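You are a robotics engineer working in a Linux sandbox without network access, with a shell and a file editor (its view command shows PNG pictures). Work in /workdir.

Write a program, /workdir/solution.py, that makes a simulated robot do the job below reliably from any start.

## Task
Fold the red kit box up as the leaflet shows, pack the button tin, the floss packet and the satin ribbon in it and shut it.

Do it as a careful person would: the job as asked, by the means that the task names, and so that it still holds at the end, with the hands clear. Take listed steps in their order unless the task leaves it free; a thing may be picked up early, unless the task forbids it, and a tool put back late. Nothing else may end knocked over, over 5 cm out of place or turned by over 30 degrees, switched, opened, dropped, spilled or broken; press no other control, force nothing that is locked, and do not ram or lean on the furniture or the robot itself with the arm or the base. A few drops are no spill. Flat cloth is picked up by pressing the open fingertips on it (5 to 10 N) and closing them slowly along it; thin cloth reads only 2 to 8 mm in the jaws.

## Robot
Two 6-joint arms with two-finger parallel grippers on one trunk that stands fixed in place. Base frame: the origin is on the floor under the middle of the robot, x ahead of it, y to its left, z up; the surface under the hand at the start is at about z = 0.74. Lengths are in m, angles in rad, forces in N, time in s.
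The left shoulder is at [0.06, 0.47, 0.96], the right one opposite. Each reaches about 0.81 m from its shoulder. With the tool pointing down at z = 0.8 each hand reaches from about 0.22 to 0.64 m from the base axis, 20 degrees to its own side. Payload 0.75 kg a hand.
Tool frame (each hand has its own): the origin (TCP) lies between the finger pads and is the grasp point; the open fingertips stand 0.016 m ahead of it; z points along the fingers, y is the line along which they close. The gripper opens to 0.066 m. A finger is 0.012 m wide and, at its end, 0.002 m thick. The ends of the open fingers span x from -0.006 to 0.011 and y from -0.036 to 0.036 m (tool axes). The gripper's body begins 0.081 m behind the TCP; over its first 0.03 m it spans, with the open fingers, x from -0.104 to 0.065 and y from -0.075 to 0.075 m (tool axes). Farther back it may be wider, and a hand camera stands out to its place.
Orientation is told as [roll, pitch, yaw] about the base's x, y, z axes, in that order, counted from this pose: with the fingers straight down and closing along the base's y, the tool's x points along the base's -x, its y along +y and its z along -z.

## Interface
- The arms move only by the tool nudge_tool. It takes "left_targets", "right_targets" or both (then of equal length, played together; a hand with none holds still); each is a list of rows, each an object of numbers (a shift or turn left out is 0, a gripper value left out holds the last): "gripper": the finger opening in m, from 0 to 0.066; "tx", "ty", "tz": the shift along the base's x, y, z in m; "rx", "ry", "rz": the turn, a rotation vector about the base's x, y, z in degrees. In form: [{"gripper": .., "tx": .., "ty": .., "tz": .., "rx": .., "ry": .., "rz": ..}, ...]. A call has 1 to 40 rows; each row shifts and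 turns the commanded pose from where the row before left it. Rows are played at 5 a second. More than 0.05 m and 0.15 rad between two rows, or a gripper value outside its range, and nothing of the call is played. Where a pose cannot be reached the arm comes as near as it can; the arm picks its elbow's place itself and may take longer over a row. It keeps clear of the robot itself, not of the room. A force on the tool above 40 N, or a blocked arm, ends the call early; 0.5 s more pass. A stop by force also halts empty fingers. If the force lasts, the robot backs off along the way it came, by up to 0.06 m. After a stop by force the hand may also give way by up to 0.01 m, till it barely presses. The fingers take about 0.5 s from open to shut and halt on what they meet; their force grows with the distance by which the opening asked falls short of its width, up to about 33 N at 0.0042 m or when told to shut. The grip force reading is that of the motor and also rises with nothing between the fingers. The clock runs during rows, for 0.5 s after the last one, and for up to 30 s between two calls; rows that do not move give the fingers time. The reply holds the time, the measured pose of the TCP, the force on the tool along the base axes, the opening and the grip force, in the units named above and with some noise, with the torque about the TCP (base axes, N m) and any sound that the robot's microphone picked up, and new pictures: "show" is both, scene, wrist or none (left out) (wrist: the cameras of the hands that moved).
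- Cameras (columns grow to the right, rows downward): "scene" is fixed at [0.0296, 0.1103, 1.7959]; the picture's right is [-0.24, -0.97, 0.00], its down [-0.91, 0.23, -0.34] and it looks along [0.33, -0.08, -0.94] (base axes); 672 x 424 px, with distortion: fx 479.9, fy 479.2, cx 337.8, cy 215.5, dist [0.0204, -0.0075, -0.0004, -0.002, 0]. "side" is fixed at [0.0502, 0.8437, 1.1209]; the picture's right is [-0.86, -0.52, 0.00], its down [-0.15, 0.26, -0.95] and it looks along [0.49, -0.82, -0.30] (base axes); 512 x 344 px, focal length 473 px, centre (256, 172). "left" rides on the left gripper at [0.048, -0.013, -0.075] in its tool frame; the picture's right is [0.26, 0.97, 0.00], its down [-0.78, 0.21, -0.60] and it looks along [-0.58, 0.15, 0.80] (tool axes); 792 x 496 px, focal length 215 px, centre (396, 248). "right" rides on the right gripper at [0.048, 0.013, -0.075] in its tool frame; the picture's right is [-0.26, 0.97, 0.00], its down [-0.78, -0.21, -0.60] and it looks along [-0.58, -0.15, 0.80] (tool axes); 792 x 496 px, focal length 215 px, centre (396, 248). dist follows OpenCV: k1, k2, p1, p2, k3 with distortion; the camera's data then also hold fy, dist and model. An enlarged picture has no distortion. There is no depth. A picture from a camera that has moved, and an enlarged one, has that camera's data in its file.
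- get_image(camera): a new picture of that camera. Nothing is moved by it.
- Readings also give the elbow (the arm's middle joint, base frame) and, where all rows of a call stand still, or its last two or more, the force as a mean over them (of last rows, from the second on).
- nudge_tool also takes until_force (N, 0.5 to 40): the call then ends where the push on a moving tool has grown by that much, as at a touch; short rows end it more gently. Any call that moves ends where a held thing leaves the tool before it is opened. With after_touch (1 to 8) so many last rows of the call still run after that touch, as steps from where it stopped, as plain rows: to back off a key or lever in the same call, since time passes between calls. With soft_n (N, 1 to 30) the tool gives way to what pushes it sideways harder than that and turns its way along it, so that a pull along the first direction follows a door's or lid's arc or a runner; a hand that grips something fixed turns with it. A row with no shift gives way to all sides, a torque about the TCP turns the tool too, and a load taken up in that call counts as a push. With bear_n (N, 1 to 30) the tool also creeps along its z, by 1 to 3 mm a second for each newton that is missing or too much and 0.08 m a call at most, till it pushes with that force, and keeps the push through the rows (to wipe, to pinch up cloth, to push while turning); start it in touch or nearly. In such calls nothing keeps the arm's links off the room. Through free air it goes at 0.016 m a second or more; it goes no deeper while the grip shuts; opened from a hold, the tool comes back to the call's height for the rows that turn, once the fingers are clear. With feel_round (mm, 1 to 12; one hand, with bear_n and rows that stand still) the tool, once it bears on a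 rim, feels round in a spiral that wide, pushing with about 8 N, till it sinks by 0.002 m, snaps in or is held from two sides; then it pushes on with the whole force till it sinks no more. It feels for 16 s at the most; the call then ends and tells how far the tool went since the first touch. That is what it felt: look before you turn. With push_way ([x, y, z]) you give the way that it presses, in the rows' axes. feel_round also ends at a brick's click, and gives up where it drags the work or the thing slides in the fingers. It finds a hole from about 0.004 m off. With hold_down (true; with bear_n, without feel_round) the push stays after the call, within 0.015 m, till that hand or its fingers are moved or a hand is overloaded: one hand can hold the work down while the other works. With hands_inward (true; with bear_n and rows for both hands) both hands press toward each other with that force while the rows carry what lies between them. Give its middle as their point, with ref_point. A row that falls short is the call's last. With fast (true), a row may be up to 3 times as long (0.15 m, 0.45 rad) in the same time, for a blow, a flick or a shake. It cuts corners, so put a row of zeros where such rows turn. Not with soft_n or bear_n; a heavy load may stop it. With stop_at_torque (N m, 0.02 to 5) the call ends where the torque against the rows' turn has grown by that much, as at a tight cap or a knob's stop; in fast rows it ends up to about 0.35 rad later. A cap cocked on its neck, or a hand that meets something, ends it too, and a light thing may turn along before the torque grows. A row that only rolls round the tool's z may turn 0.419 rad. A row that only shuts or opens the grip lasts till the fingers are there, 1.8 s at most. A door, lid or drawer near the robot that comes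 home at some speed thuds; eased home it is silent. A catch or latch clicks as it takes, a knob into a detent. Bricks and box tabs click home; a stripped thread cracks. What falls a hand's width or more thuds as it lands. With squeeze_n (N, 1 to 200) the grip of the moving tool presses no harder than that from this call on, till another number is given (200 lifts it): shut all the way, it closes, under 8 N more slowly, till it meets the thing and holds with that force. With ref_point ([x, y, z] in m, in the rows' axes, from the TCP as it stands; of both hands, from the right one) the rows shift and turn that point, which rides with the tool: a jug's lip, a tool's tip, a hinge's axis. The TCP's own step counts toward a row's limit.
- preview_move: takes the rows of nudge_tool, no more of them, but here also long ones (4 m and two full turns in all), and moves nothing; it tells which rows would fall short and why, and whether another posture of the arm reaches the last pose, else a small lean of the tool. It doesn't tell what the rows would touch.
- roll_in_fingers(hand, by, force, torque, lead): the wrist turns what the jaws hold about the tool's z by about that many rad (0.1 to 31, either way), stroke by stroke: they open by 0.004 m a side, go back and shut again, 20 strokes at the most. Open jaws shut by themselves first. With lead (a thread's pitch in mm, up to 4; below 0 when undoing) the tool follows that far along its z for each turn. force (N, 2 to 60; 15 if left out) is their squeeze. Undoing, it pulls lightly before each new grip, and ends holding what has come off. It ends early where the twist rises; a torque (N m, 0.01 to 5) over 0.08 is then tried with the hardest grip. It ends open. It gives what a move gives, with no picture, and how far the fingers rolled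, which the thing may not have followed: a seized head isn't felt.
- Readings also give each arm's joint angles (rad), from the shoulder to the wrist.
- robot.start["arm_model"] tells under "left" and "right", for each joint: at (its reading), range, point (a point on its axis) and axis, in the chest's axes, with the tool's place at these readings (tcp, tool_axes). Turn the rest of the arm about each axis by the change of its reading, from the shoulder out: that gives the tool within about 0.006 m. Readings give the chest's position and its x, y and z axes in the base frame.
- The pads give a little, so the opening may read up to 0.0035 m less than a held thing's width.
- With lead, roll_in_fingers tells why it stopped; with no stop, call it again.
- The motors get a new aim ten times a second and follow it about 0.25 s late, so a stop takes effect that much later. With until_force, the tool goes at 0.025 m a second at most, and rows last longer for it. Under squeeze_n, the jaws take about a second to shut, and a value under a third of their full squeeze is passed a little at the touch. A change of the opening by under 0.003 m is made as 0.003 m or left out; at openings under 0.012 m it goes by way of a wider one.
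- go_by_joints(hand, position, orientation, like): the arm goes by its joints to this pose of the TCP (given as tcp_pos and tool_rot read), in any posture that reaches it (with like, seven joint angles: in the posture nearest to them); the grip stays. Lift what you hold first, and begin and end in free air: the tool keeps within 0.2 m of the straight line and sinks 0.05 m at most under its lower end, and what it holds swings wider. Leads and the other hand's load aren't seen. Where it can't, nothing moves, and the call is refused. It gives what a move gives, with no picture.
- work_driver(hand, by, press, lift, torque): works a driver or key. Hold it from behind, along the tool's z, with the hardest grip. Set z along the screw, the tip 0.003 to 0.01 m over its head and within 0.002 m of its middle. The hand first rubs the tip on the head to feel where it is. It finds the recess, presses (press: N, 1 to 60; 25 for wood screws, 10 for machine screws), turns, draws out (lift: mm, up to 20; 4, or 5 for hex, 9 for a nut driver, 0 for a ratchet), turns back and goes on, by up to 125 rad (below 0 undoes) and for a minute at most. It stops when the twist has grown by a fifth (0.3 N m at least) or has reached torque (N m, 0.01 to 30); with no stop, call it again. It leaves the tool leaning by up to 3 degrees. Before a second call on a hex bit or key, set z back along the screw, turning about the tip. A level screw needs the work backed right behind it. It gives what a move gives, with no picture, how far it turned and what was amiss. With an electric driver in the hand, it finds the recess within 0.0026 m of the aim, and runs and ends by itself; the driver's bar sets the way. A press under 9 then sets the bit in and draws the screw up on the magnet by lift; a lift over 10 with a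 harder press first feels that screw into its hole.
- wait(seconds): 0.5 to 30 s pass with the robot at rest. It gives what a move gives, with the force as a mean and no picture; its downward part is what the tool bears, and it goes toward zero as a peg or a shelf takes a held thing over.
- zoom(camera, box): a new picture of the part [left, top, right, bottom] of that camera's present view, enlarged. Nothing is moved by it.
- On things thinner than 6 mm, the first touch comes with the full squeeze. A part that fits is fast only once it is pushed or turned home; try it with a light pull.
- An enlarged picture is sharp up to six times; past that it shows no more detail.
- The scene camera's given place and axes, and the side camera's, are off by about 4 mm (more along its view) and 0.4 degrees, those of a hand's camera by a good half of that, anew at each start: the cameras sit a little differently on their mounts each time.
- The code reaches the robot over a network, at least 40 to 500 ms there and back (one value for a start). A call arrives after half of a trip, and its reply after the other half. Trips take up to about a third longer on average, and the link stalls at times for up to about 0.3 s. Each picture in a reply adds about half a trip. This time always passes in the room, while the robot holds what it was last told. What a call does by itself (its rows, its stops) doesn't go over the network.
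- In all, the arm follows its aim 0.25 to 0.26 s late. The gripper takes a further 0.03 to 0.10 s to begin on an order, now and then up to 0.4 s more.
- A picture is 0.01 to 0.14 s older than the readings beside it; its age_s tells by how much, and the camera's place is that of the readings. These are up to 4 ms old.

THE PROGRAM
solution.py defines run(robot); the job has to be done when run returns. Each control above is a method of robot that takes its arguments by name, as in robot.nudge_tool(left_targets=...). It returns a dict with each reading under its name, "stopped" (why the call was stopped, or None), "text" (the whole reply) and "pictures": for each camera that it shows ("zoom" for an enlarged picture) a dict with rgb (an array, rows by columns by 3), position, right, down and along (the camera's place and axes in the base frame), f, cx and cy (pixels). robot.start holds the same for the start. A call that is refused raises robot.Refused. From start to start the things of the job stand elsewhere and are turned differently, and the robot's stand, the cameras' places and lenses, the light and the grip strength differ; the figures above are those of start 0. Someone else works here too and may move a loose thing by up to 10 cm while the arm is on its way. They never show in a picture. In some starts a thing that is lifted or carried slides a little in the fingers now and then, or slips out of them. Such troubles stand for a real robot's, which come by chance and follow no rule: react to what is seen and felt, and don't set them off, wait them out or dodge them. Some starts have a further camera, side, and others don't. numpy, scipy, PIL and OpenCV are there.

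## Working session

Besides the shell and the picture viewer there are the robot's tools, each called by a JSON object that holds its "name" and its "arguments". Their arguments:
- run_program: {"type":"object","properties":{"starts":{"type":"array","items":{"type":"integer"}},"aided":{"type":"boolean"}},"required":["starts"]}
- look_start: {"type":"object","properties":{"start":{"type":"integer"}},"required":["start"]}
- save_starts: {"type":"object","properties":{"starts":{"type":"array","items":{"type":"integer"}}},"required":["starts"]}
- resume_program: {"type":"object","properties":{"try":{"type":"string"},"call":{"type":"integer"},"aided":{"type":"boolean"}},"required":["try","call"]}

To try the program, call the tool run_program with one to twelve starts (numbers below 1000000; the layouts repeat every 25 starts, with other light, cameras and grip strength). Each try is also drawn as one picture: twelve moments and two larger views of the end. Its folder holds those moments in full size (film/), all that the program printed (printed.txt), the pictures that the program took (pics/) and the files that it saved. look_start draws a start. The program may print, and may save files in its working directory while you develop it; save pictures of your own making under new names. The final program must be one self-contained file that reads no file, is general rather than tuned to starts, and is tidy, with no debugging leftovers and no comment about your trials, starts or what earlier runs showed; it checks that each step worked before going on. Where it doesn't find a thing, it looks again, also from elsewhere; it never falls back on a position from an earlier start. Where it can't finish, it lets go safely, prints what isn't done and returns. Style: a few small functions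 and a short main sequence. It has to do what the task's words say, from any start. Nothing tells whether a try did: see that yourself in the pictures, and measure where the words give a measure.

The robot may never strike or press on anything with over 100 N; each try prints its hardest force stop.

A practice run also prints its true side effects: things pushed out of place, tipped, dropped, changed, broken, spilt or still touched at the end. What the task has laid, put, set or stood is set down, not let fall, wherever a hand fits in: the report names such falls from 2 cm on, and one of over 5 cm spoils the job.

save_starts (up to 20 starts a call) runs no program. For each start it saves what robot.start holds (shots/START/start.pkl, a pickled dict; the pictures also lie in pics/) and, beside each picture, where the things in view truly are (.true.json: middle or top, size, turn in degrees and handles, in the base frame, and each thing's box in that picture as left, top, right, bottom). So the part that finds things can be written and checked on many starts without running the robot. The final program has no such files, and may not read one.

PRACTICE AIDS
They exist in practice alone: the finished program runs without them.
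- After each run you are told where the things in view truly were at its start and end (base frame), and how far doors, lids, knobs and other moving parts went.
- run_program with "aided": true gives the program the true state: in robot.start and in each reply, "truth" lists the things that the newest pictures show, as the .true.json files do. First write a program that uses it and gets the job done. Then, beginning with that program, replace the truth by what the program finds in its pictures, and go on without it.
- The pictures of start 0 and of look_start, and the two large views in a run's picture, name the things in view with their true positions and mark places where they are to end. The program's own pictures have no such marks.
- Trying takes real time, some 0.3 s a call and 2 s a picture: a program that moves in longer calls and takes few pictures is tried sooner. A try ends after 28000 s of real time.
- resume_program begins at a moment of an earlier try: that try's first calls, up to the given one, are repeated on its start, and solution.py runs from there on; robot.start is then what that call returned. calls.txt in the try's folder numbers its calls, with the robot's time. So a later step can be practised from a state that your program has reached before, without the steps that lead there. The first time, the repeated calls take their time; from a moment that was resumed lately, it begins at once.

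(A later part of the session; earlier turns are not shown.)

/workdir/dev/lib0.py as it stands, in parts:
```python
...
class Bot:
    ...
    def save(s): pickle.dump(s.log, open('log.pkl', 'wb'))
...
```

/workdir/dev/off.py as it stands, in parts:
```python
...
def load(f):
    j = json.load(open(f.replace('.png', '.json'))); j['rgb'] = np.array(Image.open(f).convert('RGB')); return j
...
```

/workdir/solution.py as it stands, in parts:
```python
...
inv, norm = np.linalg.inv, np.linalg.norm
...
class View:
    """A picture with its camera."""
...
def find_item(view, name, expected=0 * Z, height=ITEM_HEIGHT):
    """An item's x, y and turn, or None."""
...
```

View /tmp/w/end068.png

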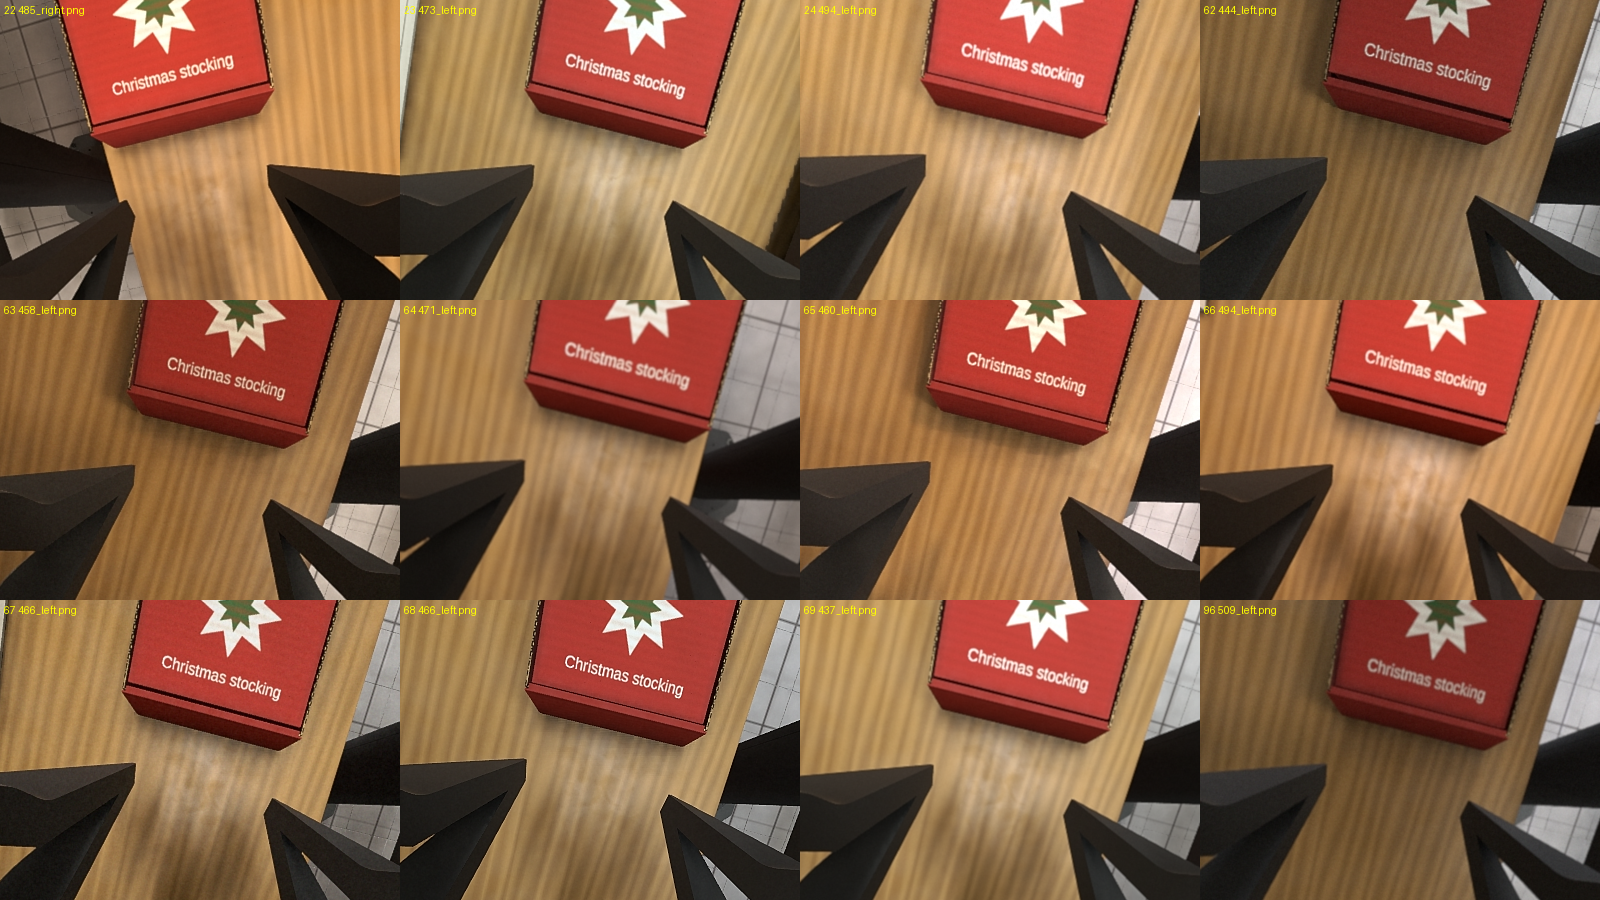

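```bash
cd /workdir; python3 - <<'E'
from PIL import Image, ImageDraw
N='037_scene 041_scene 069_left 070_scene 079_left 080_scene 085_left 091_left 099_left 100_scene 110_left 111_scene 115_scene 118_left 120_left 133_left 134_scene 137_scene 140_left 147_left'.split()
M=Image.new('RGB',(4*448,5*282))
for i,n in enumerate(N):
    im=Image.open(f'runs/068_start24/pics/{n}.png').convert('RGB').resize((448,282))
    ImageDraw.Draw(im).text((4,4),n,fill='yellow')
    M.paste(im,(i%4*448,i//4*282))
M.save('/tmp/w/slip24.png')
E
```

```text
(no output)
```

View /tmp/w/slip24.png

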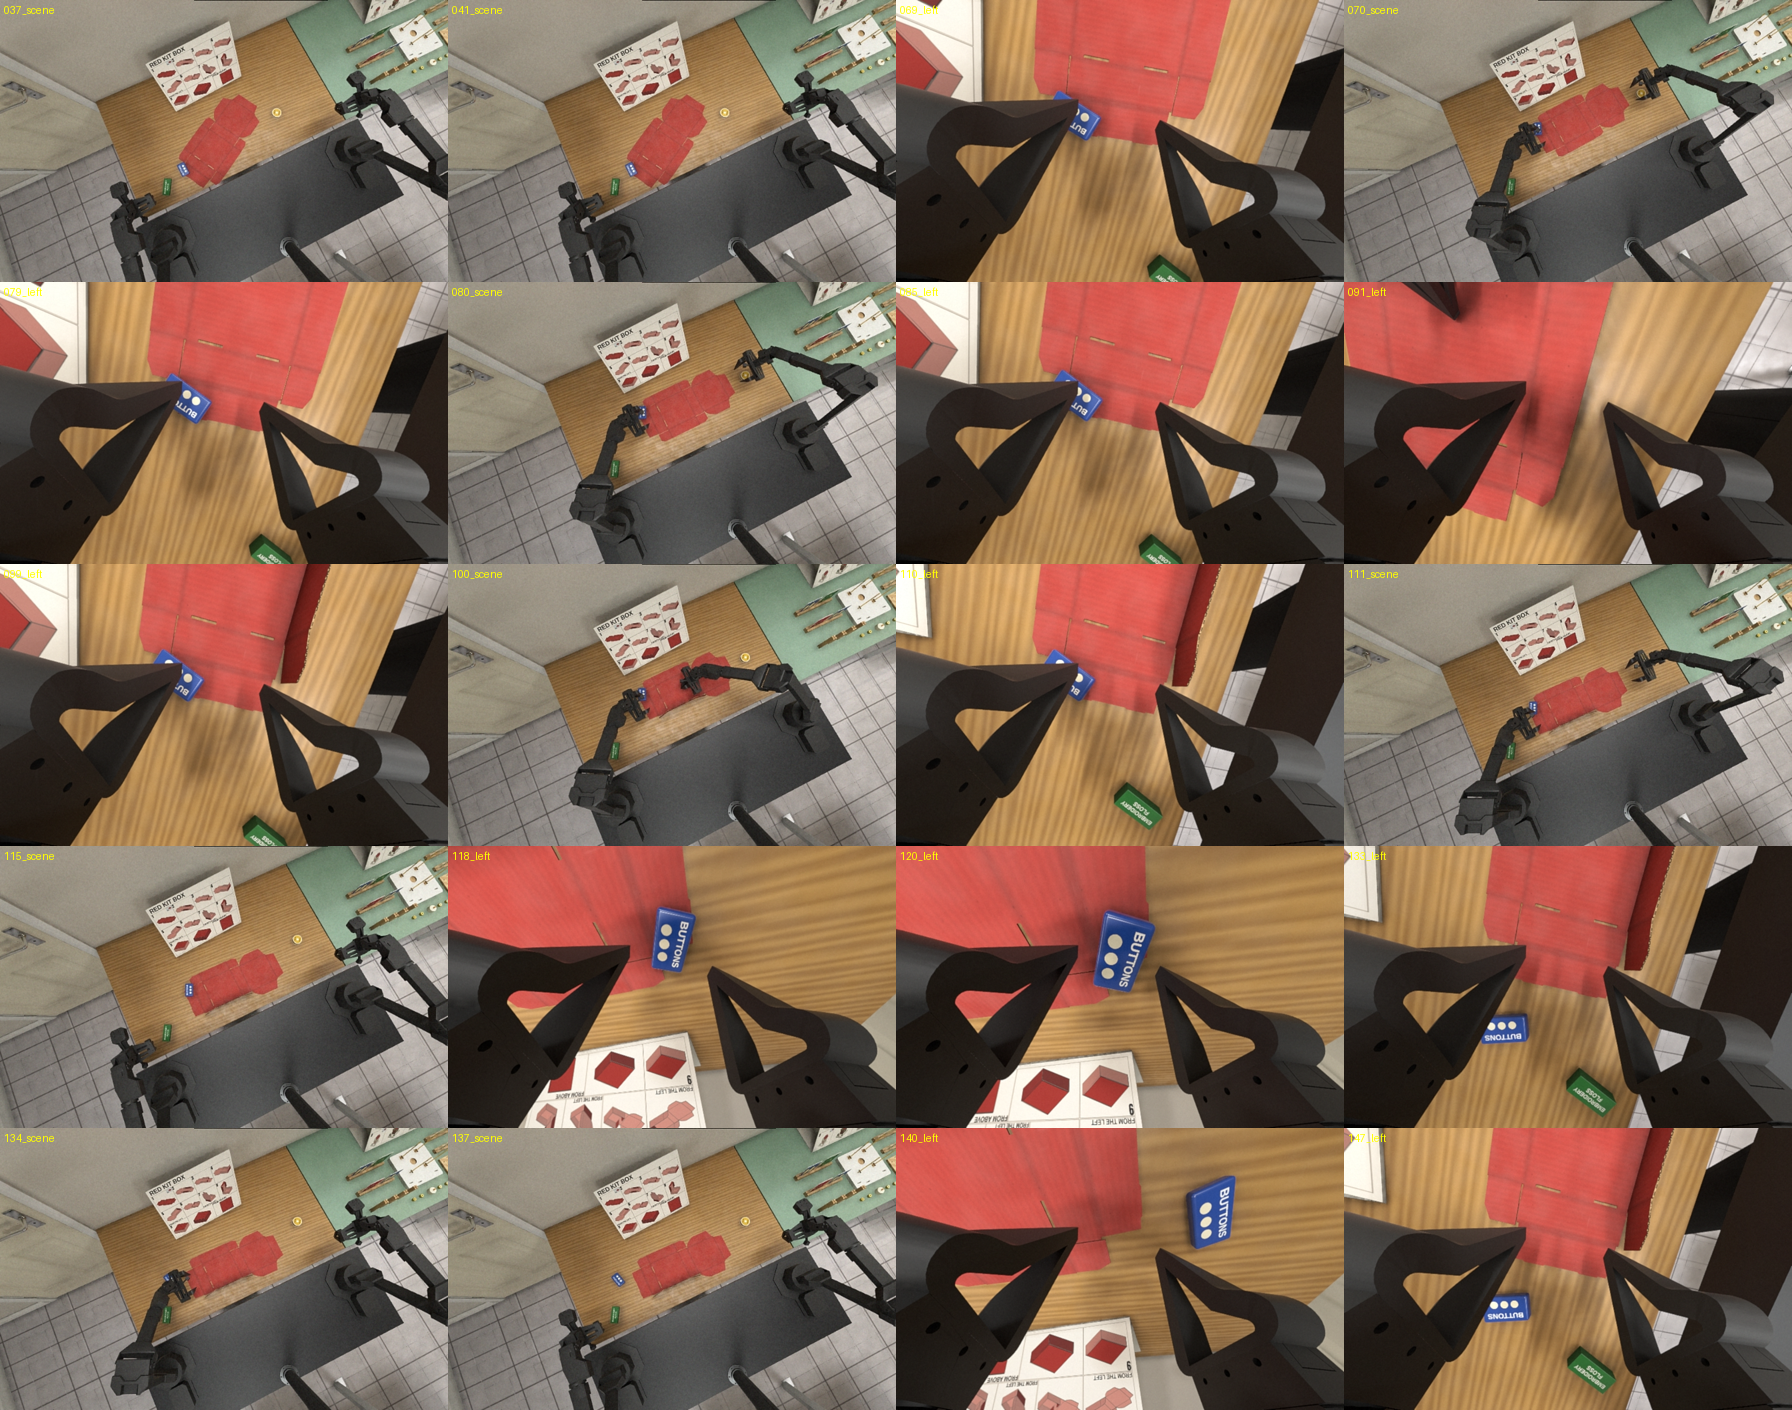

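```bash
cd /workdir; ls runs/068_start96/pics | grep png | tail -32 | tr '\n' ' '; python3 - <<'E'
import glob,re
from PIL import Image, ImageDraw
N=sorted(glob.glob('runs/068_start96/pics/*.png'))[-27:-7]
M=Image.new('RGB',(4*448,5*282))
for i,n in enumerate(N):
    im=Image.open(n).convert('RGB').resize((448,282))
    ImageDraw.Draw(im).text((4,4),n.split('/')[-1],fill='yellow')
    M.paste(im,(i%4*448,i//4*282))
M.save('/tmp/w/t96.png')
E
```

```text
374_scene.png 379_right.png 384_right.png 389_right.png 396_right.png 397_scene.png 405_left.png 406_scene.png 413_left.png 414_scene.png 418_right.png 427_right.png 435_right.png 439_left.png 441_left.png 445_left.png 446_left.png 451_left.png 454_left.png 457_left.png 461_left.png 462_left.png 467_left.png 470_right.png 472_right.png 477_right.png 478_right.png 483_right.png 487_scene.png 490_left.png 508_left.png 509_left.png 
```

View /tmp/w/t96.png

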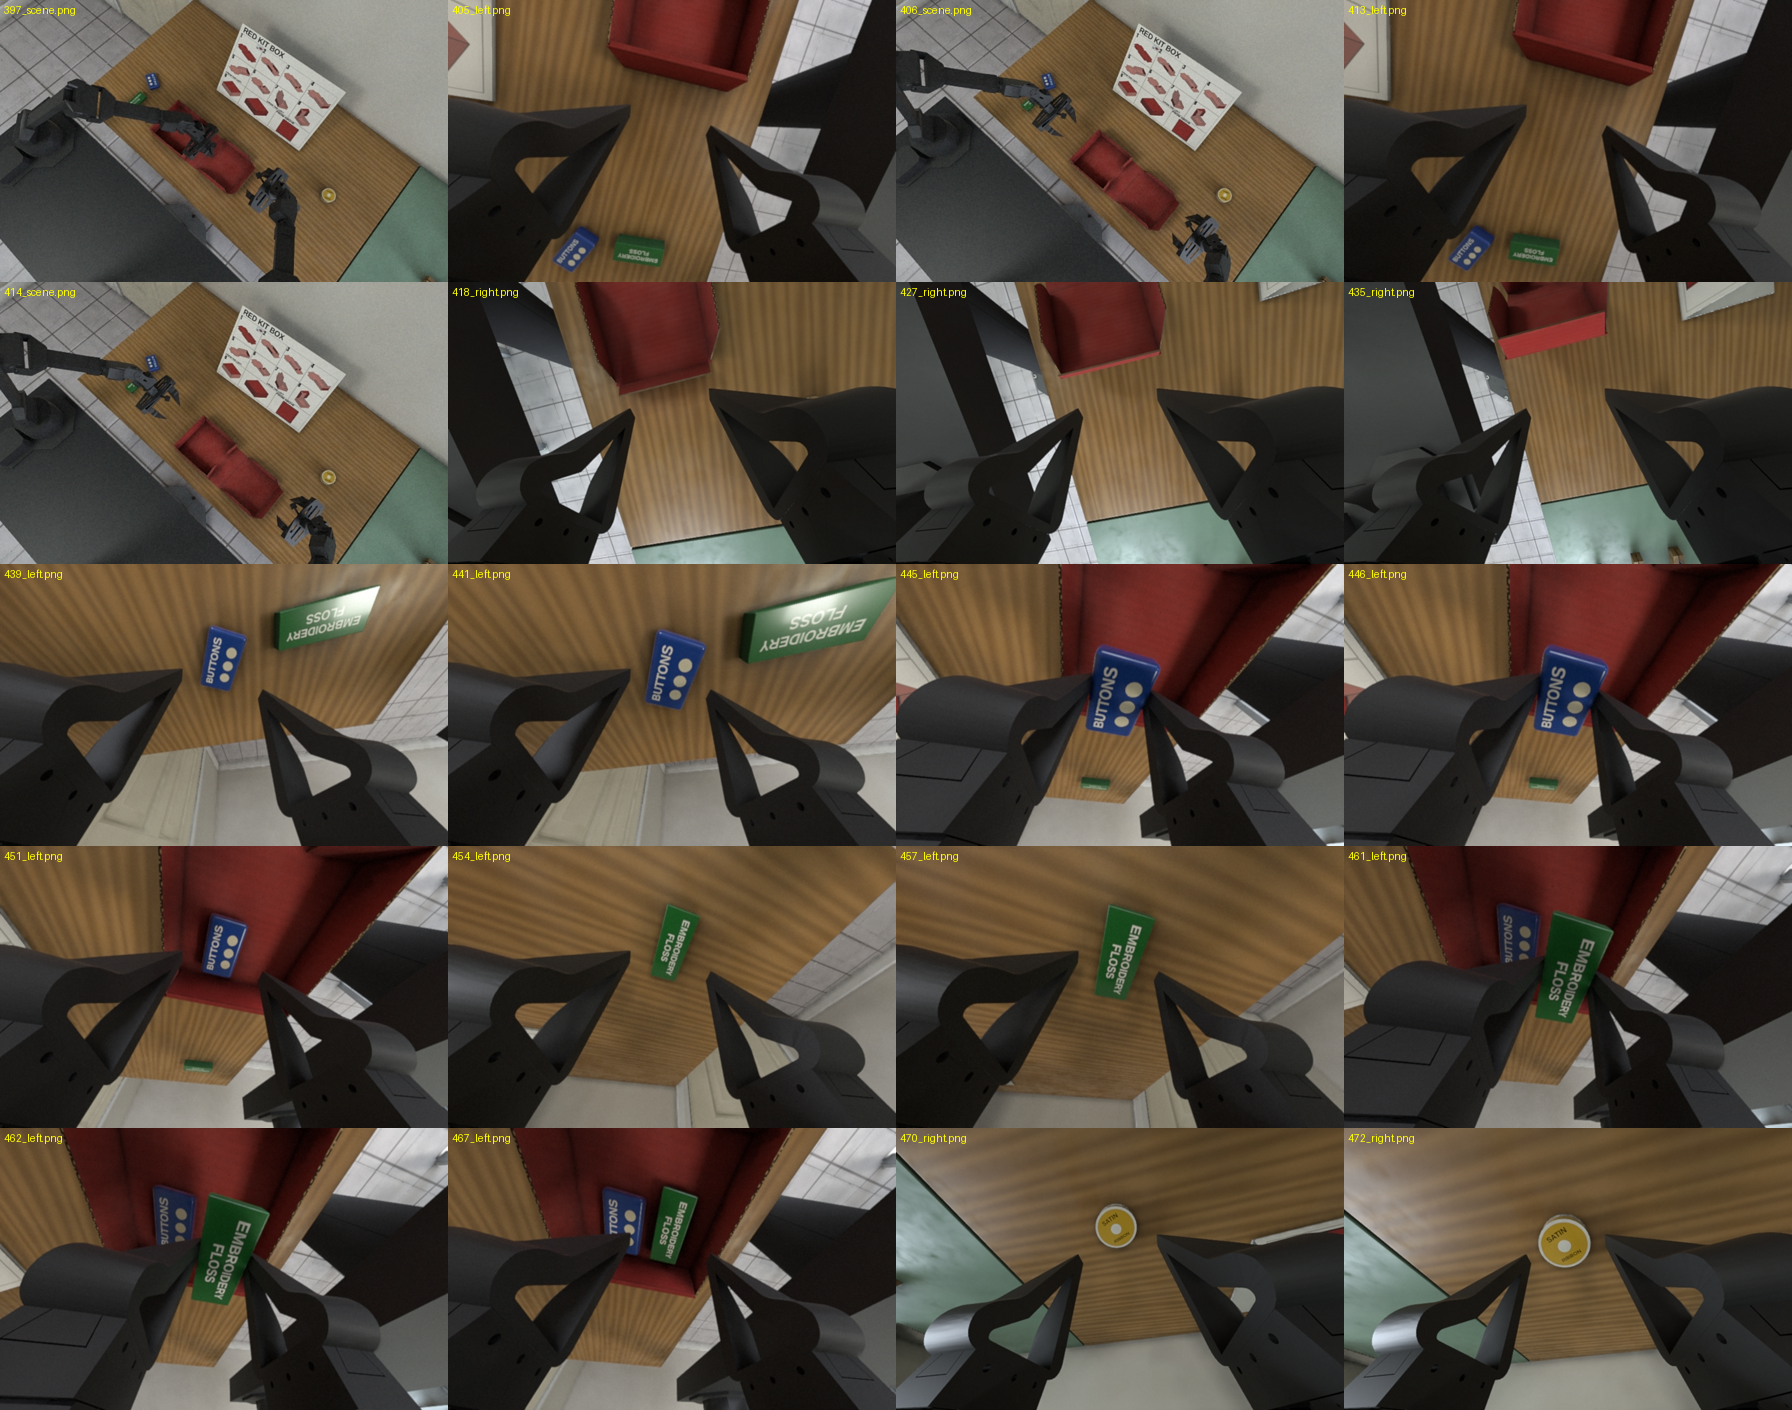

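```bash
cd /workdir; ls runs/068_start96/pics | grep png | head -60 | tr '\n' ' '; echo; cat runs/068_start96/pics/004_scene.json | head -c 700; echo; python3 - <<'E'
import glob,re
from PIL import Image, ImageDraw
N=sorted(glob.glob('runs/068_start96/pics/*.png'))[16:40]
M=Image.new('RGB',(4*400,6*252))
for i,n in enumerate(N):
    im=Image.open(n).convert('RGB').resize((400,252))
    ImageDraw.Draw(im).text((4,4),n.split('/')[-1],fill='yellow')
    M.paste(im,(i%4*400,i//4*252))
M.save('/tmp/w/t96.png')
E
```

```text
000_left.png 000_right.png 000_scene.png 000_side.png 004_scene.png 007_left.png 009_left.png 012_left.png 015_left.png 018_left.png 022_right.png 025_right.png 027_right.png 030_right.png 033_right.png 036_scene.png 037_scene.png 038_scene.png 048_left.png 049_scene.png 054_scene.png 057_left.png 060_left.png 065_left.png 071_left.png 078_left.png 084_left.png 091_left.png 102_left.png 103_scene.png 111_left.png 112_scene.png 116_left.png 122_left.png 130_left.png 131_scene.png 140_left.png 141_scene.png 145_left.png 151_left.png 157_left.png 162_left.png 168_left.png 175_left.png 176_scene.png 181_left.png 189_left.png 191_left.png 198_left.png 199_scene.png 208_left.png 209_scene.png 213_left.png 219_left.png 224_left.png 230_left.png 236_left.png 237_scene.png 242_left.png 249_left.png 
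{"position": [0.224, -0.2327, 1.8409], "right": [0.667, -0.7451, 0.0], "down": [-0.7063, -0.6323, -0.3184], "along": [0.2372, 0.2124, -0.9479], "f": 443.8, "cx": 337.8, "cy": 215.5, "fy": 443.1, "dist": [0.0204, -0.0075, -0.0004, -0.002, 0], "model": "radial", "age_s": 0.025}
```

View /tmp/w/t96.png

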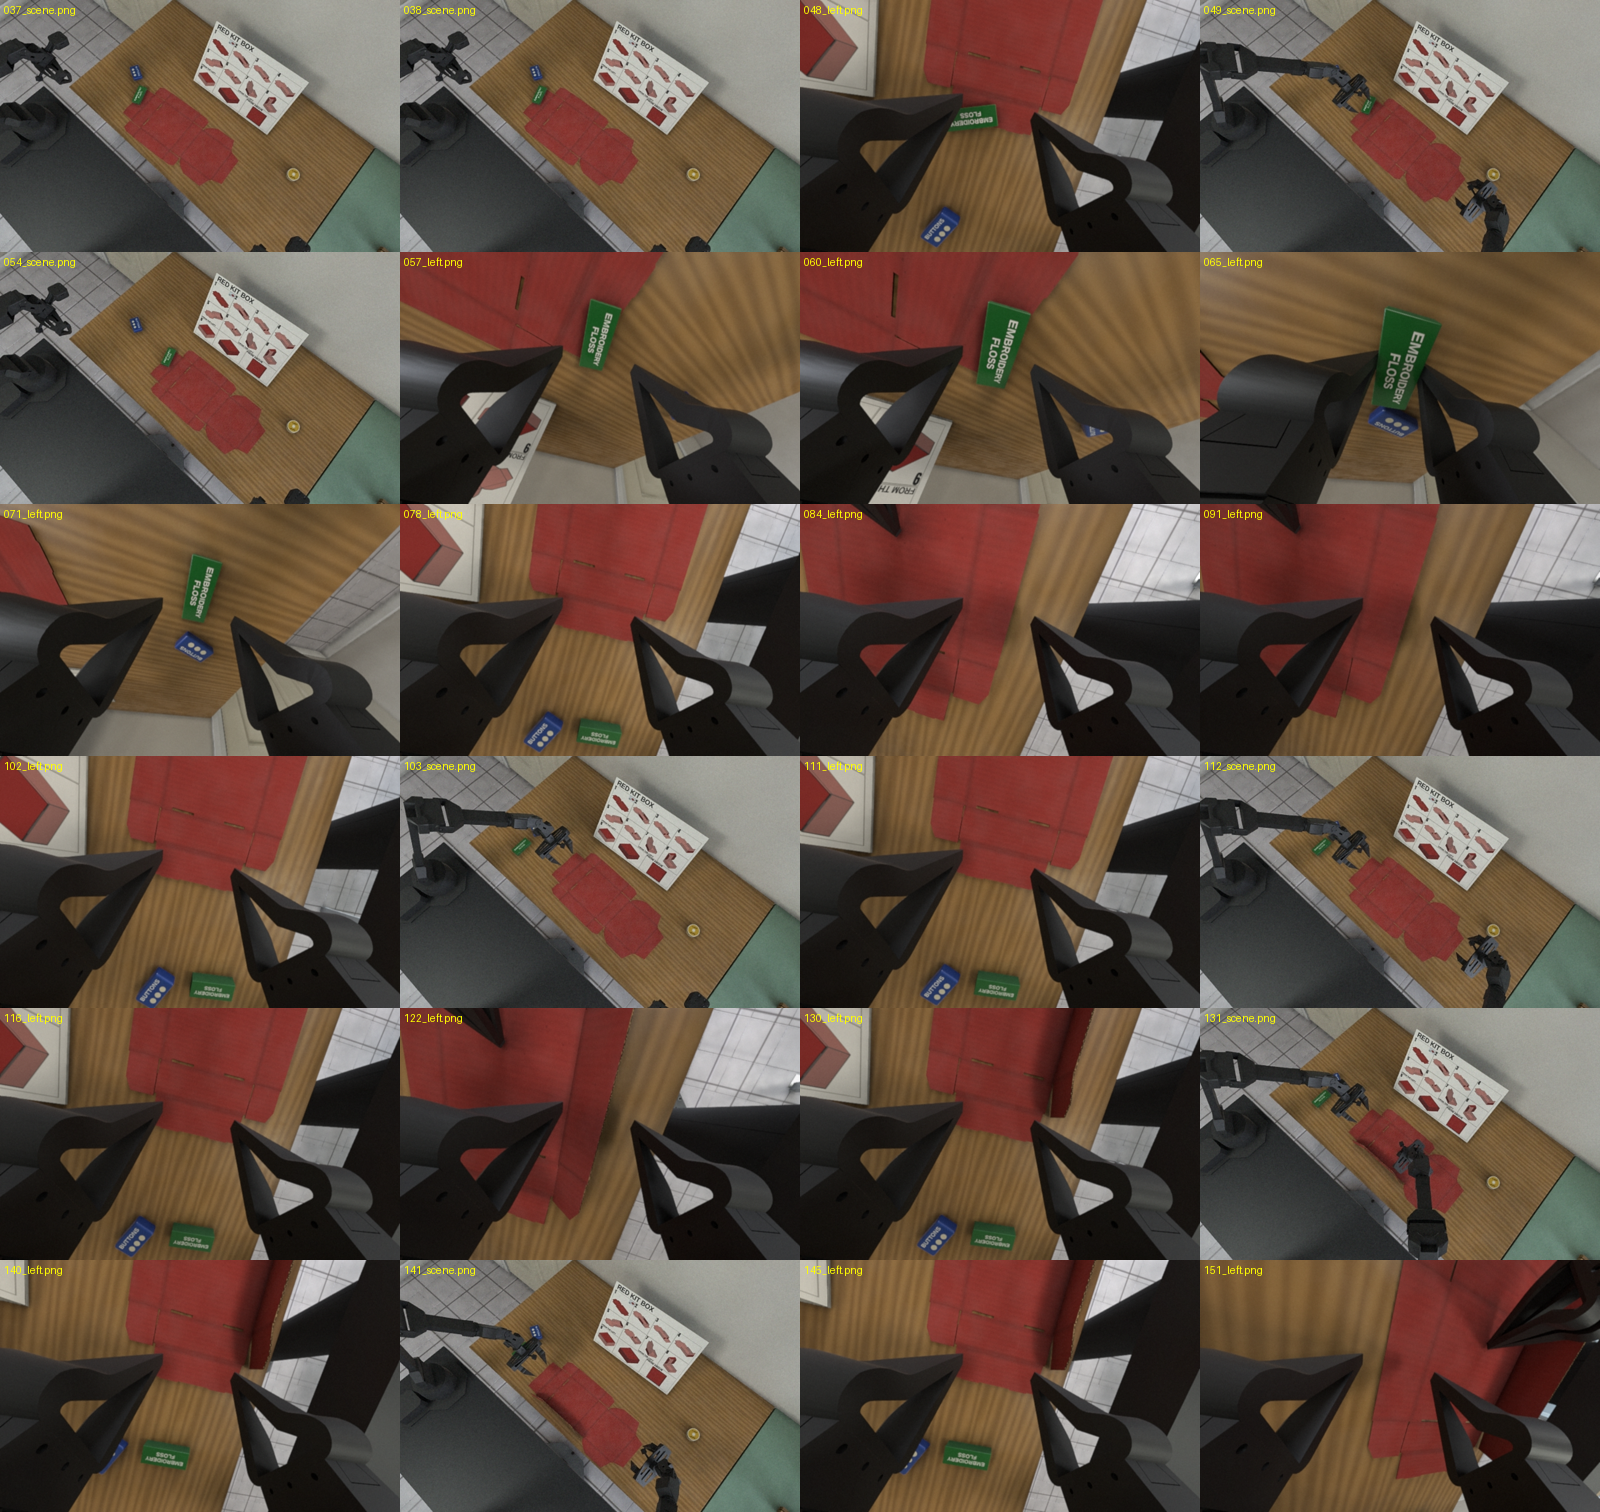

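```bash
cd /workdir; cat > /tmp/w/hid.py <<'E'
import sys,glob,json,numpy as np
sys.path.insert(0,'/workdir')
from PIL import Image
from multiprocessing import Pool
import solution as S
def one(d):
    out={n:'' for n in S.ITEMS}; last={}
    for f in sorted(glob.glob(d+'/pics/*_scene.png'))[3:]:
        p=json.load(open(f[:-4]+'.json')); p['rgb']=np.array(Image.open(f).convert('RGB'))
        v=S.View(p)
        for n in S.ITEMS:
            r=S.find_item(v,n,last.get(n,0*S.Z))
            if r is None: out[n]+='-'
            else:
                out[n]+='M' if n in last and np.linalg.norm(r[:2]-last[n][:2])>25 else '.'
                last[n]=r
    return d,out
if __name__=='__main__':
    with Pool(4) as P:
        for d,o in P.map(one,sorted(glob.glob('runs/068_start*'))):
            print(d[-2:],' | '.join(f'{v:34s}' for v in o.values()))
E
python3 /tmp/w/hid.py
```

```text
22 ....M--.--.-.--......--MM          | ...--M-------------------          | ........................-         
23 ......................M            | .....--------.--.....-M            | ...-M.-......-.------.M           
24 ...---M.-M--..--.-.-....-M         | ............-----.-....---         | ...M..-.....-.....-.----.M        
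62 ..------.....-.-.-..-M             | .....................M             | .....................M            
63 ......---..........--.M            | ...------..------....-M            | ...--M-.......-.------M           
64 ......................-            | -----------------------            | ....M.........-....--.-           
65 .....................M             | .....-------.---....-M             | ...M.-......-.----...M            
66 ....----------.--.....--           | ...M--.................-           | ....--M...-....-......--          
67 ....-----.....-.-....--            | ----------------------.            | ....M.................M           
68 ............-.....--.M             | .....................-             | ...M.-............--.M            
69 ..---..........-.-...M             | .....................-             | ........-.....-------M            
96 ..-.---.................M          | ..M.M..--------.-.....--M          | ........................M         
```

```bash
cd /workdir; grep -H "Trouble.*left the tool" runs/0[4-6]*/printed.txt | cut -c1-150; ls runs | cut -c1-3 | uniq -c | tail -30 | tr '\n' ' '; echo; cat dev/all.py; cat dev/mk.py; cat /tmp/w/ed.py; ls dev
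```

```text
runs/051_start6/printed.txt:Trouble: stopped in row 5 (left hand): the held thing left the tool; the commanded pose is now the measured one
runs/055_start4/printed.txt:Trouble: stopped in row 30 (left hand): the held thing left the tool; the commanded pose is now the measured one
runs/056_start26/printed.txt:Trouble: stopped in row 2 (left hand): the held thing left the tool; the commanded pose is now the measured one
runs/056_start31/printed.txt:Trouble: stopped in row 4 (right hand): the held thing left the tool; the commanded pose is now the measured one
runs/057_start29/printed.txt:Trouble: stopped in row 5 (left hand): the held thing left the tool; the commanded pose is now the measured one
runs/059_start21/printed.txt:Trouble: stopped in row 2 (left hand): the held thing left the tool; the commanded pose is now the measured one
runs/059_start21/printed.txt:Trouble: stopped in row 27 (left hand): the held thing left the tool; the commanded pose is now the measured one
runs/059_start21/printed.txt:Trouble: stopped in row 27 (left hand): the held thing left the tool; the commanded pose is now the measured one
runs/059_start21/printed.txt:Trouble: stopped in row 27 (left hand): the held thing left the tool; the commanded pose is now the measured one
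runs/064_start46/printed.txt:Trouble: stopped in row 13 (left hand): the held thing left the tool; the commanded pose is now the measured one
runs/067_start70/printed.txt:Trouble: stopped in row 6 (left hand): the held thing left the tool; the commanded pose is now the measured one
runs/068_start24/printed.txt:Trouble: stopped in row 10 (left hand): the held thing left the tool; the commanded pose is now the measured one
      1 038       3 039       1 040       1 041       1 042       1 043       1 044       1 045       1 046       1 047       1 048       2 050       4 051       8 052       3 053       3 054       8 055      10 056      10 057      10 058      10 059       3 060       1 061       1 062       2 063      12 064       1 065       1 066      12 067      12 068 
def script(job): steps(job)
"""mk.py script.py [snapname try...]: build solution.py for a dev run"""
import sys,glob,pickle,base64
s=''.join(open(f).read() for f in sorted(glob.glob('/workdir/src/[a-y]_*.py')))+open('/workdir/dev/harness.py').read()
res=[]
for t in sys.argv[3:]:
    d=glob.glob(f'/workdir/runs/{t}*')[0]; snaps,_,calls=pickle.load(open(d+'/dev.pkl','rb')); n,blob=snaps[sys.argv[2]]
    q=[r['left_joint angles']+r['right_joint angles'] for k,_,_,r in calls if k<=n and 'left_joint angles' in r][-1]
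    res.append((q,n,base64.b64encode(blob).decode())); print('resume',d.split('/')[-1],'call',n)
s+=f'RESUME = {res!r}\nFROM = {(sys.argv+[None])[2]!r}\n'+open(sys.argv[1]).read()
compile(s,'solution.py','exec'); open('/workdir/solution.py','w').write(s)
def sub(f, old, new, count=1):
    f='/workdir/src/'+f if not f.startswith('/') else f
    s=open(f).read(); assert s.count(old)>=1,(f,old); open(f,'w').write(s.replace(old,new,count))
def between(f, start, stop, new):
    f='/workdir/src/'+f if not f.startswith('/') else f
    s=open(f).read(); a=s.index(start); z=s.index(stop,a) if stop else len(s); open(f,'w').write(s[:a]+new+s[z:])
A,B,C,D,E,F,G,H,M='a_geom.py b_arm.py c_box.py d_vision.py e_job.py f_fold.py g_pack.py h_shut.py y_main.py'.split()
all.py
b.py
check.py
common.py
e1.py
e2.py
e3.py
e4.py
e5.py
e6.py
harness.py
kin.py
lib0.py
lib1.py
lift.py
looks.py
mk.py
mont.py
off.py
p.sh
post.py
q.sh
r61.py
r63.py
r65.py
replay.py
s1.py
s10.py
s11.py
s12.py
s2.py
s3.py
s4.py
s5.py
s6.py
s7.py
s8.py
s9.py
show.sh
solution_059.py
solution_067_clean.py
tolock.py
vis0.py
```

```bash
cd /workdir; cat dev/harness.py; cat dev/r65.py; cat dev/b.py; for r in 064_start46 067_start70 051_start6 056_start26 056_start31 057_start29; do echo == $r; grep -B3 -A3 "Trouble.*left the tool" runs/$r/printed.txt | cut -c1-170; done
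```

```text
# ======================= DEV HARNESS =======================
import pickle, traceback, base64, inspect, time
np.set_printoptions(precision=1, suppress=True, linewidth=220)
def short_name(n, side):
    n = n[12:]; r, l = ('near', 'far') if side > 0 else ('far', 'near')
    n = n.replace('right', r).replace('left', l).replace('lid wing', 'wing')
    return {'front wall': 'front', 'wall top': 'rim', 'inner wall': 'inner', 'back wall': 'back', 'lid flap': 'flap'}.get(n, n)
class Proxy:
    def __init__(s, robot): s.r = robot; s.start = robot.start; s.Refused = robot.Refused; s.n = 0; s.truth = robot.start.get('truth'); s.last = robot.start; s.snaps = {}; s.looks = []; s.calls = []; s.known = {}
    def __getattr__(s, name):
        def f(**kw):
            r = getattr(s.r, name)(**kw); s.n += 1
            if r.get('pictures'): s.truth = r.get('truth'); s.known.update({t['name']: t for t in s.truth or []})
            if 'clock' in r: s.last = r
            s.calls.append((s.n, name, kw, {k: v for k, v in r.items() if k != 'pictures'}))
            if r.get('heard') or r['stopped']: print(f'  #{s.n} !!', (r['stopped'] or '')[:150], r.get('heard') or '', where())
            return r
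        return f
def where(): return '<'.join([s.function for s in inspect.stack(0)[2:9] if s.function not in ('send', 'go', 'play', 'f', 'look', 'survey', 'persist', 'run', '<lambda>')][:3])
def true_box(job):
    side = job.side; T = job.robot.truth or []; ang = dict(job.box.angles); piv = {}; c = None
    for t in T:
        if t['name'] == 'red kit box': c = t
        elif 'now' in t and t['name'].startswith('red kit box'):
            n = short_name(t['name'], side)
            if n in PANELS: piv[n] = 1000 * np.array(t['pivot'])
    for k, t in job.robot.known.items():
        if 'now' in t and k.startswith('red kit box'): ang[short_name(k, side)] = t['now']
    if 'red kit box inner wall' in job.robot.known: ang['inner'] += ang['rim']
    G = getattr(job, 'G', np.eye(4)); b0 = Box(inv(G) @ job.box.frame, ang)
    def f(x):
        b = shifted(b0, x); e = [x * 1e-3]
        if c: e.append(b.frame[:2, 3] - 1000 * np.array(c['centre'][:2]))
        for n, p in piv.items():
            e.append(np.cross(p - b.spot(n, 0, 0), b.way(np.cross(PANELS[n][1], Z), n)) * (1 if PANELS[n][0] == 'base' or abs(ang[PANELS[n][0]]) < 2 else 0.3))
        return np.concatenate(e)
    return Box(G @ shifted(b0, least_squares(f, np.zeros(3)).x).frame, ang), c, set(piv)
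def abbr(n): return ''.join(w[0] for w in n.split()) if ' ' in n else n
def place_of(b): return f"({b.frame[0,3]:.0f},{b.frame[1,3]:.0f},{b.yaw:.1f})"
def brief(b): return place_of(b) + ' ' + ' '.join(f"{abbr(n)}={a:.0f}" for n, a in b.angles.items() if abs(a) > 1.5)
_look, _agreement, _play, _find_item, _persist, _adjust = look, agreement, play, find_item, persist, adjust
LAST = {}; VERB = [0]
def agreement(view, box):
    LAST.update(view=view, box=box, agree=_agreement(view, box)); return LAST['agree']
def look(job, arm, *creases, doubt=3):
    belief = (job.box.frame, dict(job.box.angles)); LAST.pop('agree', None)
    try: _look(job, arm, *creases, doubt=doubt)
    finally:
        if 'agree' in LAST:
            e = LAST['box']; b, c, seen = true_box(job); d = e.frame[:2, 3] - b.frame[:2, 3]
            job.robot.looks.append(dict(n=job.robot.n, arm=arm.name, camera=LAST['view'].camera, creases=creases, belief=belief, true=(b.frame, dict(b.angles)), seen=seen, doubt=doubt))
            odd = norm(d) > 3 or abs(e.yaw - b.yaw) > 1.2
            print(f'  #{job.robot.n} {"F" if arm is job.front else "L"}', *(f'{abbr(n)} {e.angles[n]:.0f}/{b.angles[n]:.0f}' for n in creases + ('flap',) * ('lid' in creases)), place_of(e) if odd or not creases else '',
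                  f'ERR {d} {e.yaw - b.yaw:.1f}' if odd else '', f"a={LAST['agree']:.2f}" if LAST['agree'] < 0.7 else '', f"tilt {c['tilt']}" if c and c['tilt'] else '')
def adjust(job, shots):
    LAST['cal'] = (len(shots), round(_adjust(job, shots), 1)); return LAST['cal'][1]
def find_item(view, name, *a):
    p = _find_item(view, name, *a); r = JOB.robot; t = r.known.get(name); w = where(); tp = t and carry(getattr(JOB, 'G', np.eye(4)), 1000 * np.array(t['centre']))
    e = p[:2] - tp[:2] if t and p is not None else None
    if not {'clear_table', 'check_contents'} & set(w.split('<')[:2]) and 'contents_show' not in w or (e is not None and norm(e) > 12):
        print(f'  #{r.n} {name.split()[1]}', p if p is None else p.round(), f'err {e}' if e is not None and norm(e) > 2.5 else '', f"true {tp} {t['yaw']} tilt {t['tilt']}" if t and (p is None or t['tilt']) else '', w.replace('sight<', '').split('<')[0])
    return p
def play(plans, **o):
    try: _play(plans, **o)
    finally:
      for self in plans:
        r = self.robot.last; e = self.tool[:3, 3] - self.goal[:3, 3]
        if VERB[0]: print(f"#{self.robot.n} t={r['clock']:.0f} {self.name[0]} {where()} err{e} rot{rotation_between(self.goal, self.tool)} F{np.array(r[self.name+'_wrist_force'])} w={self.opening:.1f}")
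def snap(job, name):
    st = {k: v for k, v in job.__dict__.items() if k not in ('robot', 'arms', 'box')}
    job.robot.snaps[name] = (job.robot.n, pickle.dumps((st, [{k: v for k, v in a.__dict__.items() if k not in ('robot', 'other')} for a in job.arms], job.box.frame, job.box.angles)))
def restore(job, n, blob):
    st, arms, frame, angles = pickle.loads(base64.b64decode(blob)); job.__dict__.update(st); job.box = Box(frame, angles); job.robot.n = n
    for a, d in zip(job.arms, arms): a.__dict__.update(d)
NAMES = 'cal near far ears hem front lock fear near_ear fwing nwing flap back tin floss ribbon shut'.split()
def steps(job, last=None):
    for name, (_, place, step) in list(zip(NAMES, STEPS))[NAMES.index(FROM) + 1 if FROM in NAMES else 0:]:
        if not persist(job, place, step): print('GAVE UP', name); break
        if name == 'cal': job.G = job.box.frame @ inv(true_box(job)[0].frame); print('  cal', LAST['cal'], 'side', job.side, place_of(job.box), 'G', job.box.frame[:2, 3] - carry(inv(job.G), job.box.frame[:3, 3])[:2])
        snap(job, name); print(f'== {name} #{job.robot.n} t={job.robot.last["clock"]:.0f}')
        if name == last: return
    let_go(job); job.scene(); print('END', brief(true_box(job)[0]), f't={job.robot.last["clock"]:.0f}')
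def tip_in_box(job, arm, finger=None):
    T = arm.tool; return carry(inv(job.box.frame), T[:3, 3] + fingertip(T[:3, :3], arm.opening, finger, [-Z])) + [0, 0, CARD / 2]
def force(job, arm): return inv(job.box.frame)[:3, :3] @ job.robot.last[arm.name + '_wrist_force']
def run(robot):
    global JOB
    robot = Proxy(robot); JOB = job = Job(robot)
    try:
        if RESUME: restore(job, *min(RESUME, key=lambda r: norm(np.subtract(r[0], robot.start['left_joint angles'] + robot.start['right_joint angles'])))[1:])
        if RESUME: snap(job, 'resumed')
        script(job)
    except Exception: print(traceback.format_exc())
    pickle.dump((robot.snaps, robot.looks, robot.calls), open('dev.pkl', 'wb'))
    print('\n' * 3000)
def script(job):
    global follow, raise_front_wall, hold, stand_side
    r = job.robot; real = follow, raise_front_wall, hold, stand_side
    job.rear.load = job.box.way(5 * Y) - 25 * Z
    def first(arm, stations, **o):
        global follow, raise_front_wall, hold, stand_side
        follow, raise_front_wall, hold, stand_side = real; del arm.go
        for a in job.arms: a.start_from(r.start)
        VERB[0] = 1
        raise Slip('x')
    follow = first; raise_front_wall = hold = stand_side = job.front.go = lambda *a, **k: None
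    lock_front_wall(job); job.scene(); print(brief(true_box(job)[0]))
"""b.py NNN [full]: brief log of a run, one line per step"""
import sys,glob,re
for d in sorted(glob.glob(f'/workdir/runs/{sys.argv[1]}*')):
    print('#####',d.split('/')[-1]); cur=[]; last=None; out=[]
    for l in open(d+'/printed.txt'):
        l=re.sub(r'\(the readings are.*','',l.strip())
        if not l or 'was stopped' in l or 'were stopped' in l: continue
        if l.startswith('=='):
            out.append(l[3:].split(' t=')[0].replace(' #','#')+': '+' '.join(cur)); cur=[]; last=None; continue
        m=re.match(r'#\d+ [FL] \([-\d,.]+\)\s*(a=\S+)?$',l)
        if m: continue
        m=re.match(r'#\d+ [FL] (\w+) (-?\d+/-?\d+)\s*(a=0\.[56]\d|a=0.70)?$',l)
        if m and len(sys.argv)<3:
            if m[2] not in ('0/0','-0/0') or last==m[1]: cur.append(m[2])
            last=m[1]; continue
        m=re.match(r'#\d+ (tin|packet|ribbon) \[[^]]*\]\s+\w+$',l)
        if m and len(sys.argv)<3: cur.append('.'); continue
        m=re.match(r'#\d+ (tin|packet|ribbon) \[[^]]*\]\s+(err \[([^]]*)\])?\s*(true.*tilt [0-5] )?\s*\w+$',l)
        if m and len(sys.argv)<3 and (not m[3] or max(abs(float(x)) for x in m[3].split())<7.5): cur.append('.'); continue
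        m=re.match(r'#(\d+) (tin|packet|ribbon) None.*tilt (\d+) (\w+)$',l)
        if m and len(sys.argv)<3:
            if sum('none' in c for c in cur)<4: cur.append(f'#{m[1]}:{m[2]}-none-{m[4]}'+(f'-tilt{m[3]}' if int(m[3])>5 else ''))
            continue
        if 'click, click' in l: cur.append('clicks'); continue
        if l.startswith('cal ('): cur.append(re.sub(r'np.float64|G .*','',l[4:])); continue
        m=re.match(r'#\d+ [FL] (\w+) (-?\d+/-?\d+) \(.*ERR \[([^]]*)\]',l)
        if re.match(r"#\d+ F back \d+/\d+ lid", l): cur.append(re.sub(r"#\d+ F | flap.*", "", l)); continue
        if m and len(sys.argv)<3: cur.append(m[2]+f'(e{max(abs(float(x)) for x in m[3].split()):.0f})'); continue
        cur.append('{'+re.sub(r'\s+',' ',l)[:130]+'}')
    print(' | '.join(out+[' '.join(cur)])[:1500])
== 064_start46
  #326 tin [507. 410.  62.] err [ 0.1 -2.6]  close_in
  #328 tin [508. 411.  62.]   close_in
  #331 !! stopped in row 13 (left hand): the held thing left the tool; the commanded pose is now the measured one  fly<carry_to<put
Trouble: stopped in row 13 (left hand): the held thing left the tool; the commanded pose is now the measured one
  #342 F (398,3,0.2)   
  #345 tin None  true [514.8 180.  749. ] -100.0 tilt 0 close_in
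  #348 tin [516. 180.  79.]   search
== 067_start70
  #322 tin [512. 449.  38.]   close_in
  #324 tin [512. 449.  38.]   close_in
  #327 !! stopped in row 6 (left hand): the held thing left the tool; the commanded pose is now the measured one  fly<carry_to<put
Trouble: stopped in row 6 (left hand): the held thing left the tool; the commanded pose is now the measured one
  #335 F (400,-4,-0.6)   
  #338 tin [501. 451.  16.]   close_in
  #340 tin [502. 451.  16.]   close_in
== 051_start6
  #435 packet [450. 429. 180.]   close_in
  #437 packet [450. 429. 180.]   close_in
  #440 !! stopped in row 5 (left hand): the held thing left the tool; the commanded pose is now the measured one  fly<carry_to<put
Trouble: stopped in row 5 (left hand): the held thing left the tool; the commanded pose is now the measured one
  #448 F (402,-2,-0.7)  a=0.43 
  #453 F (402,-2,-0.6)  a=0.44 
Trouble: the box isn't where it should be
== 056_start26
  #221 F front 42/45 (398,-26,-1.1) ERR [-1.4 -4.5] -0.0  
== front #221 t=660
  #234 !! stopped in row 2 (left hand): the held thing left the tool; the commanded pose is now the measured one  roll_over<lock_front_wall<steps
Trouble: stopped in row 2 (left hand): the held thing left the tool; the commanded pose is now the measured one
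  #243 F (397,-27,-0.3) ERR [-2.3 -8.4] 0.0  
  #262 !!  click, click grip<seat_tabs<lock_front_wall
  #275 F front 89/90    
== 056_start31
  #176 F front 43/50 (395,35,0.6) ERR [0.5 7.2] -0.2  
== front #176 t=461
  #188 !! stopped in row 4 (right hand): the held thing left the tool; the commanded pose is now the measured one  follow<roll_over<lock_front_wall
Trouble: stopped in row 4 (right hand): the held thing left the tool; the commanded pose is now the measured one
  #197 F (396,35,1.5) ERR [0.7 8.4] -0.1  
  #216 !!  click, click grip<seat_tabs<lock_front_wall
  #229 F front 95/90    
== 057_start29
  #181 F front 45/45    
== front #181 t=490
  #194 !! stopped in row 5 (left hand): the held thing left the tool; the commanded pose is now the measured one  roll_over<lock_front_wall<steps
Trouble: stopped in row 5 (left hand): the held thing left the tool; the commanded pose is now the measured one
  #203 F (397,-20,-1.1)   
  #222 !!  click, click grip<seat_tabs<lock_front_wall
  #235 F front 89/90    
```

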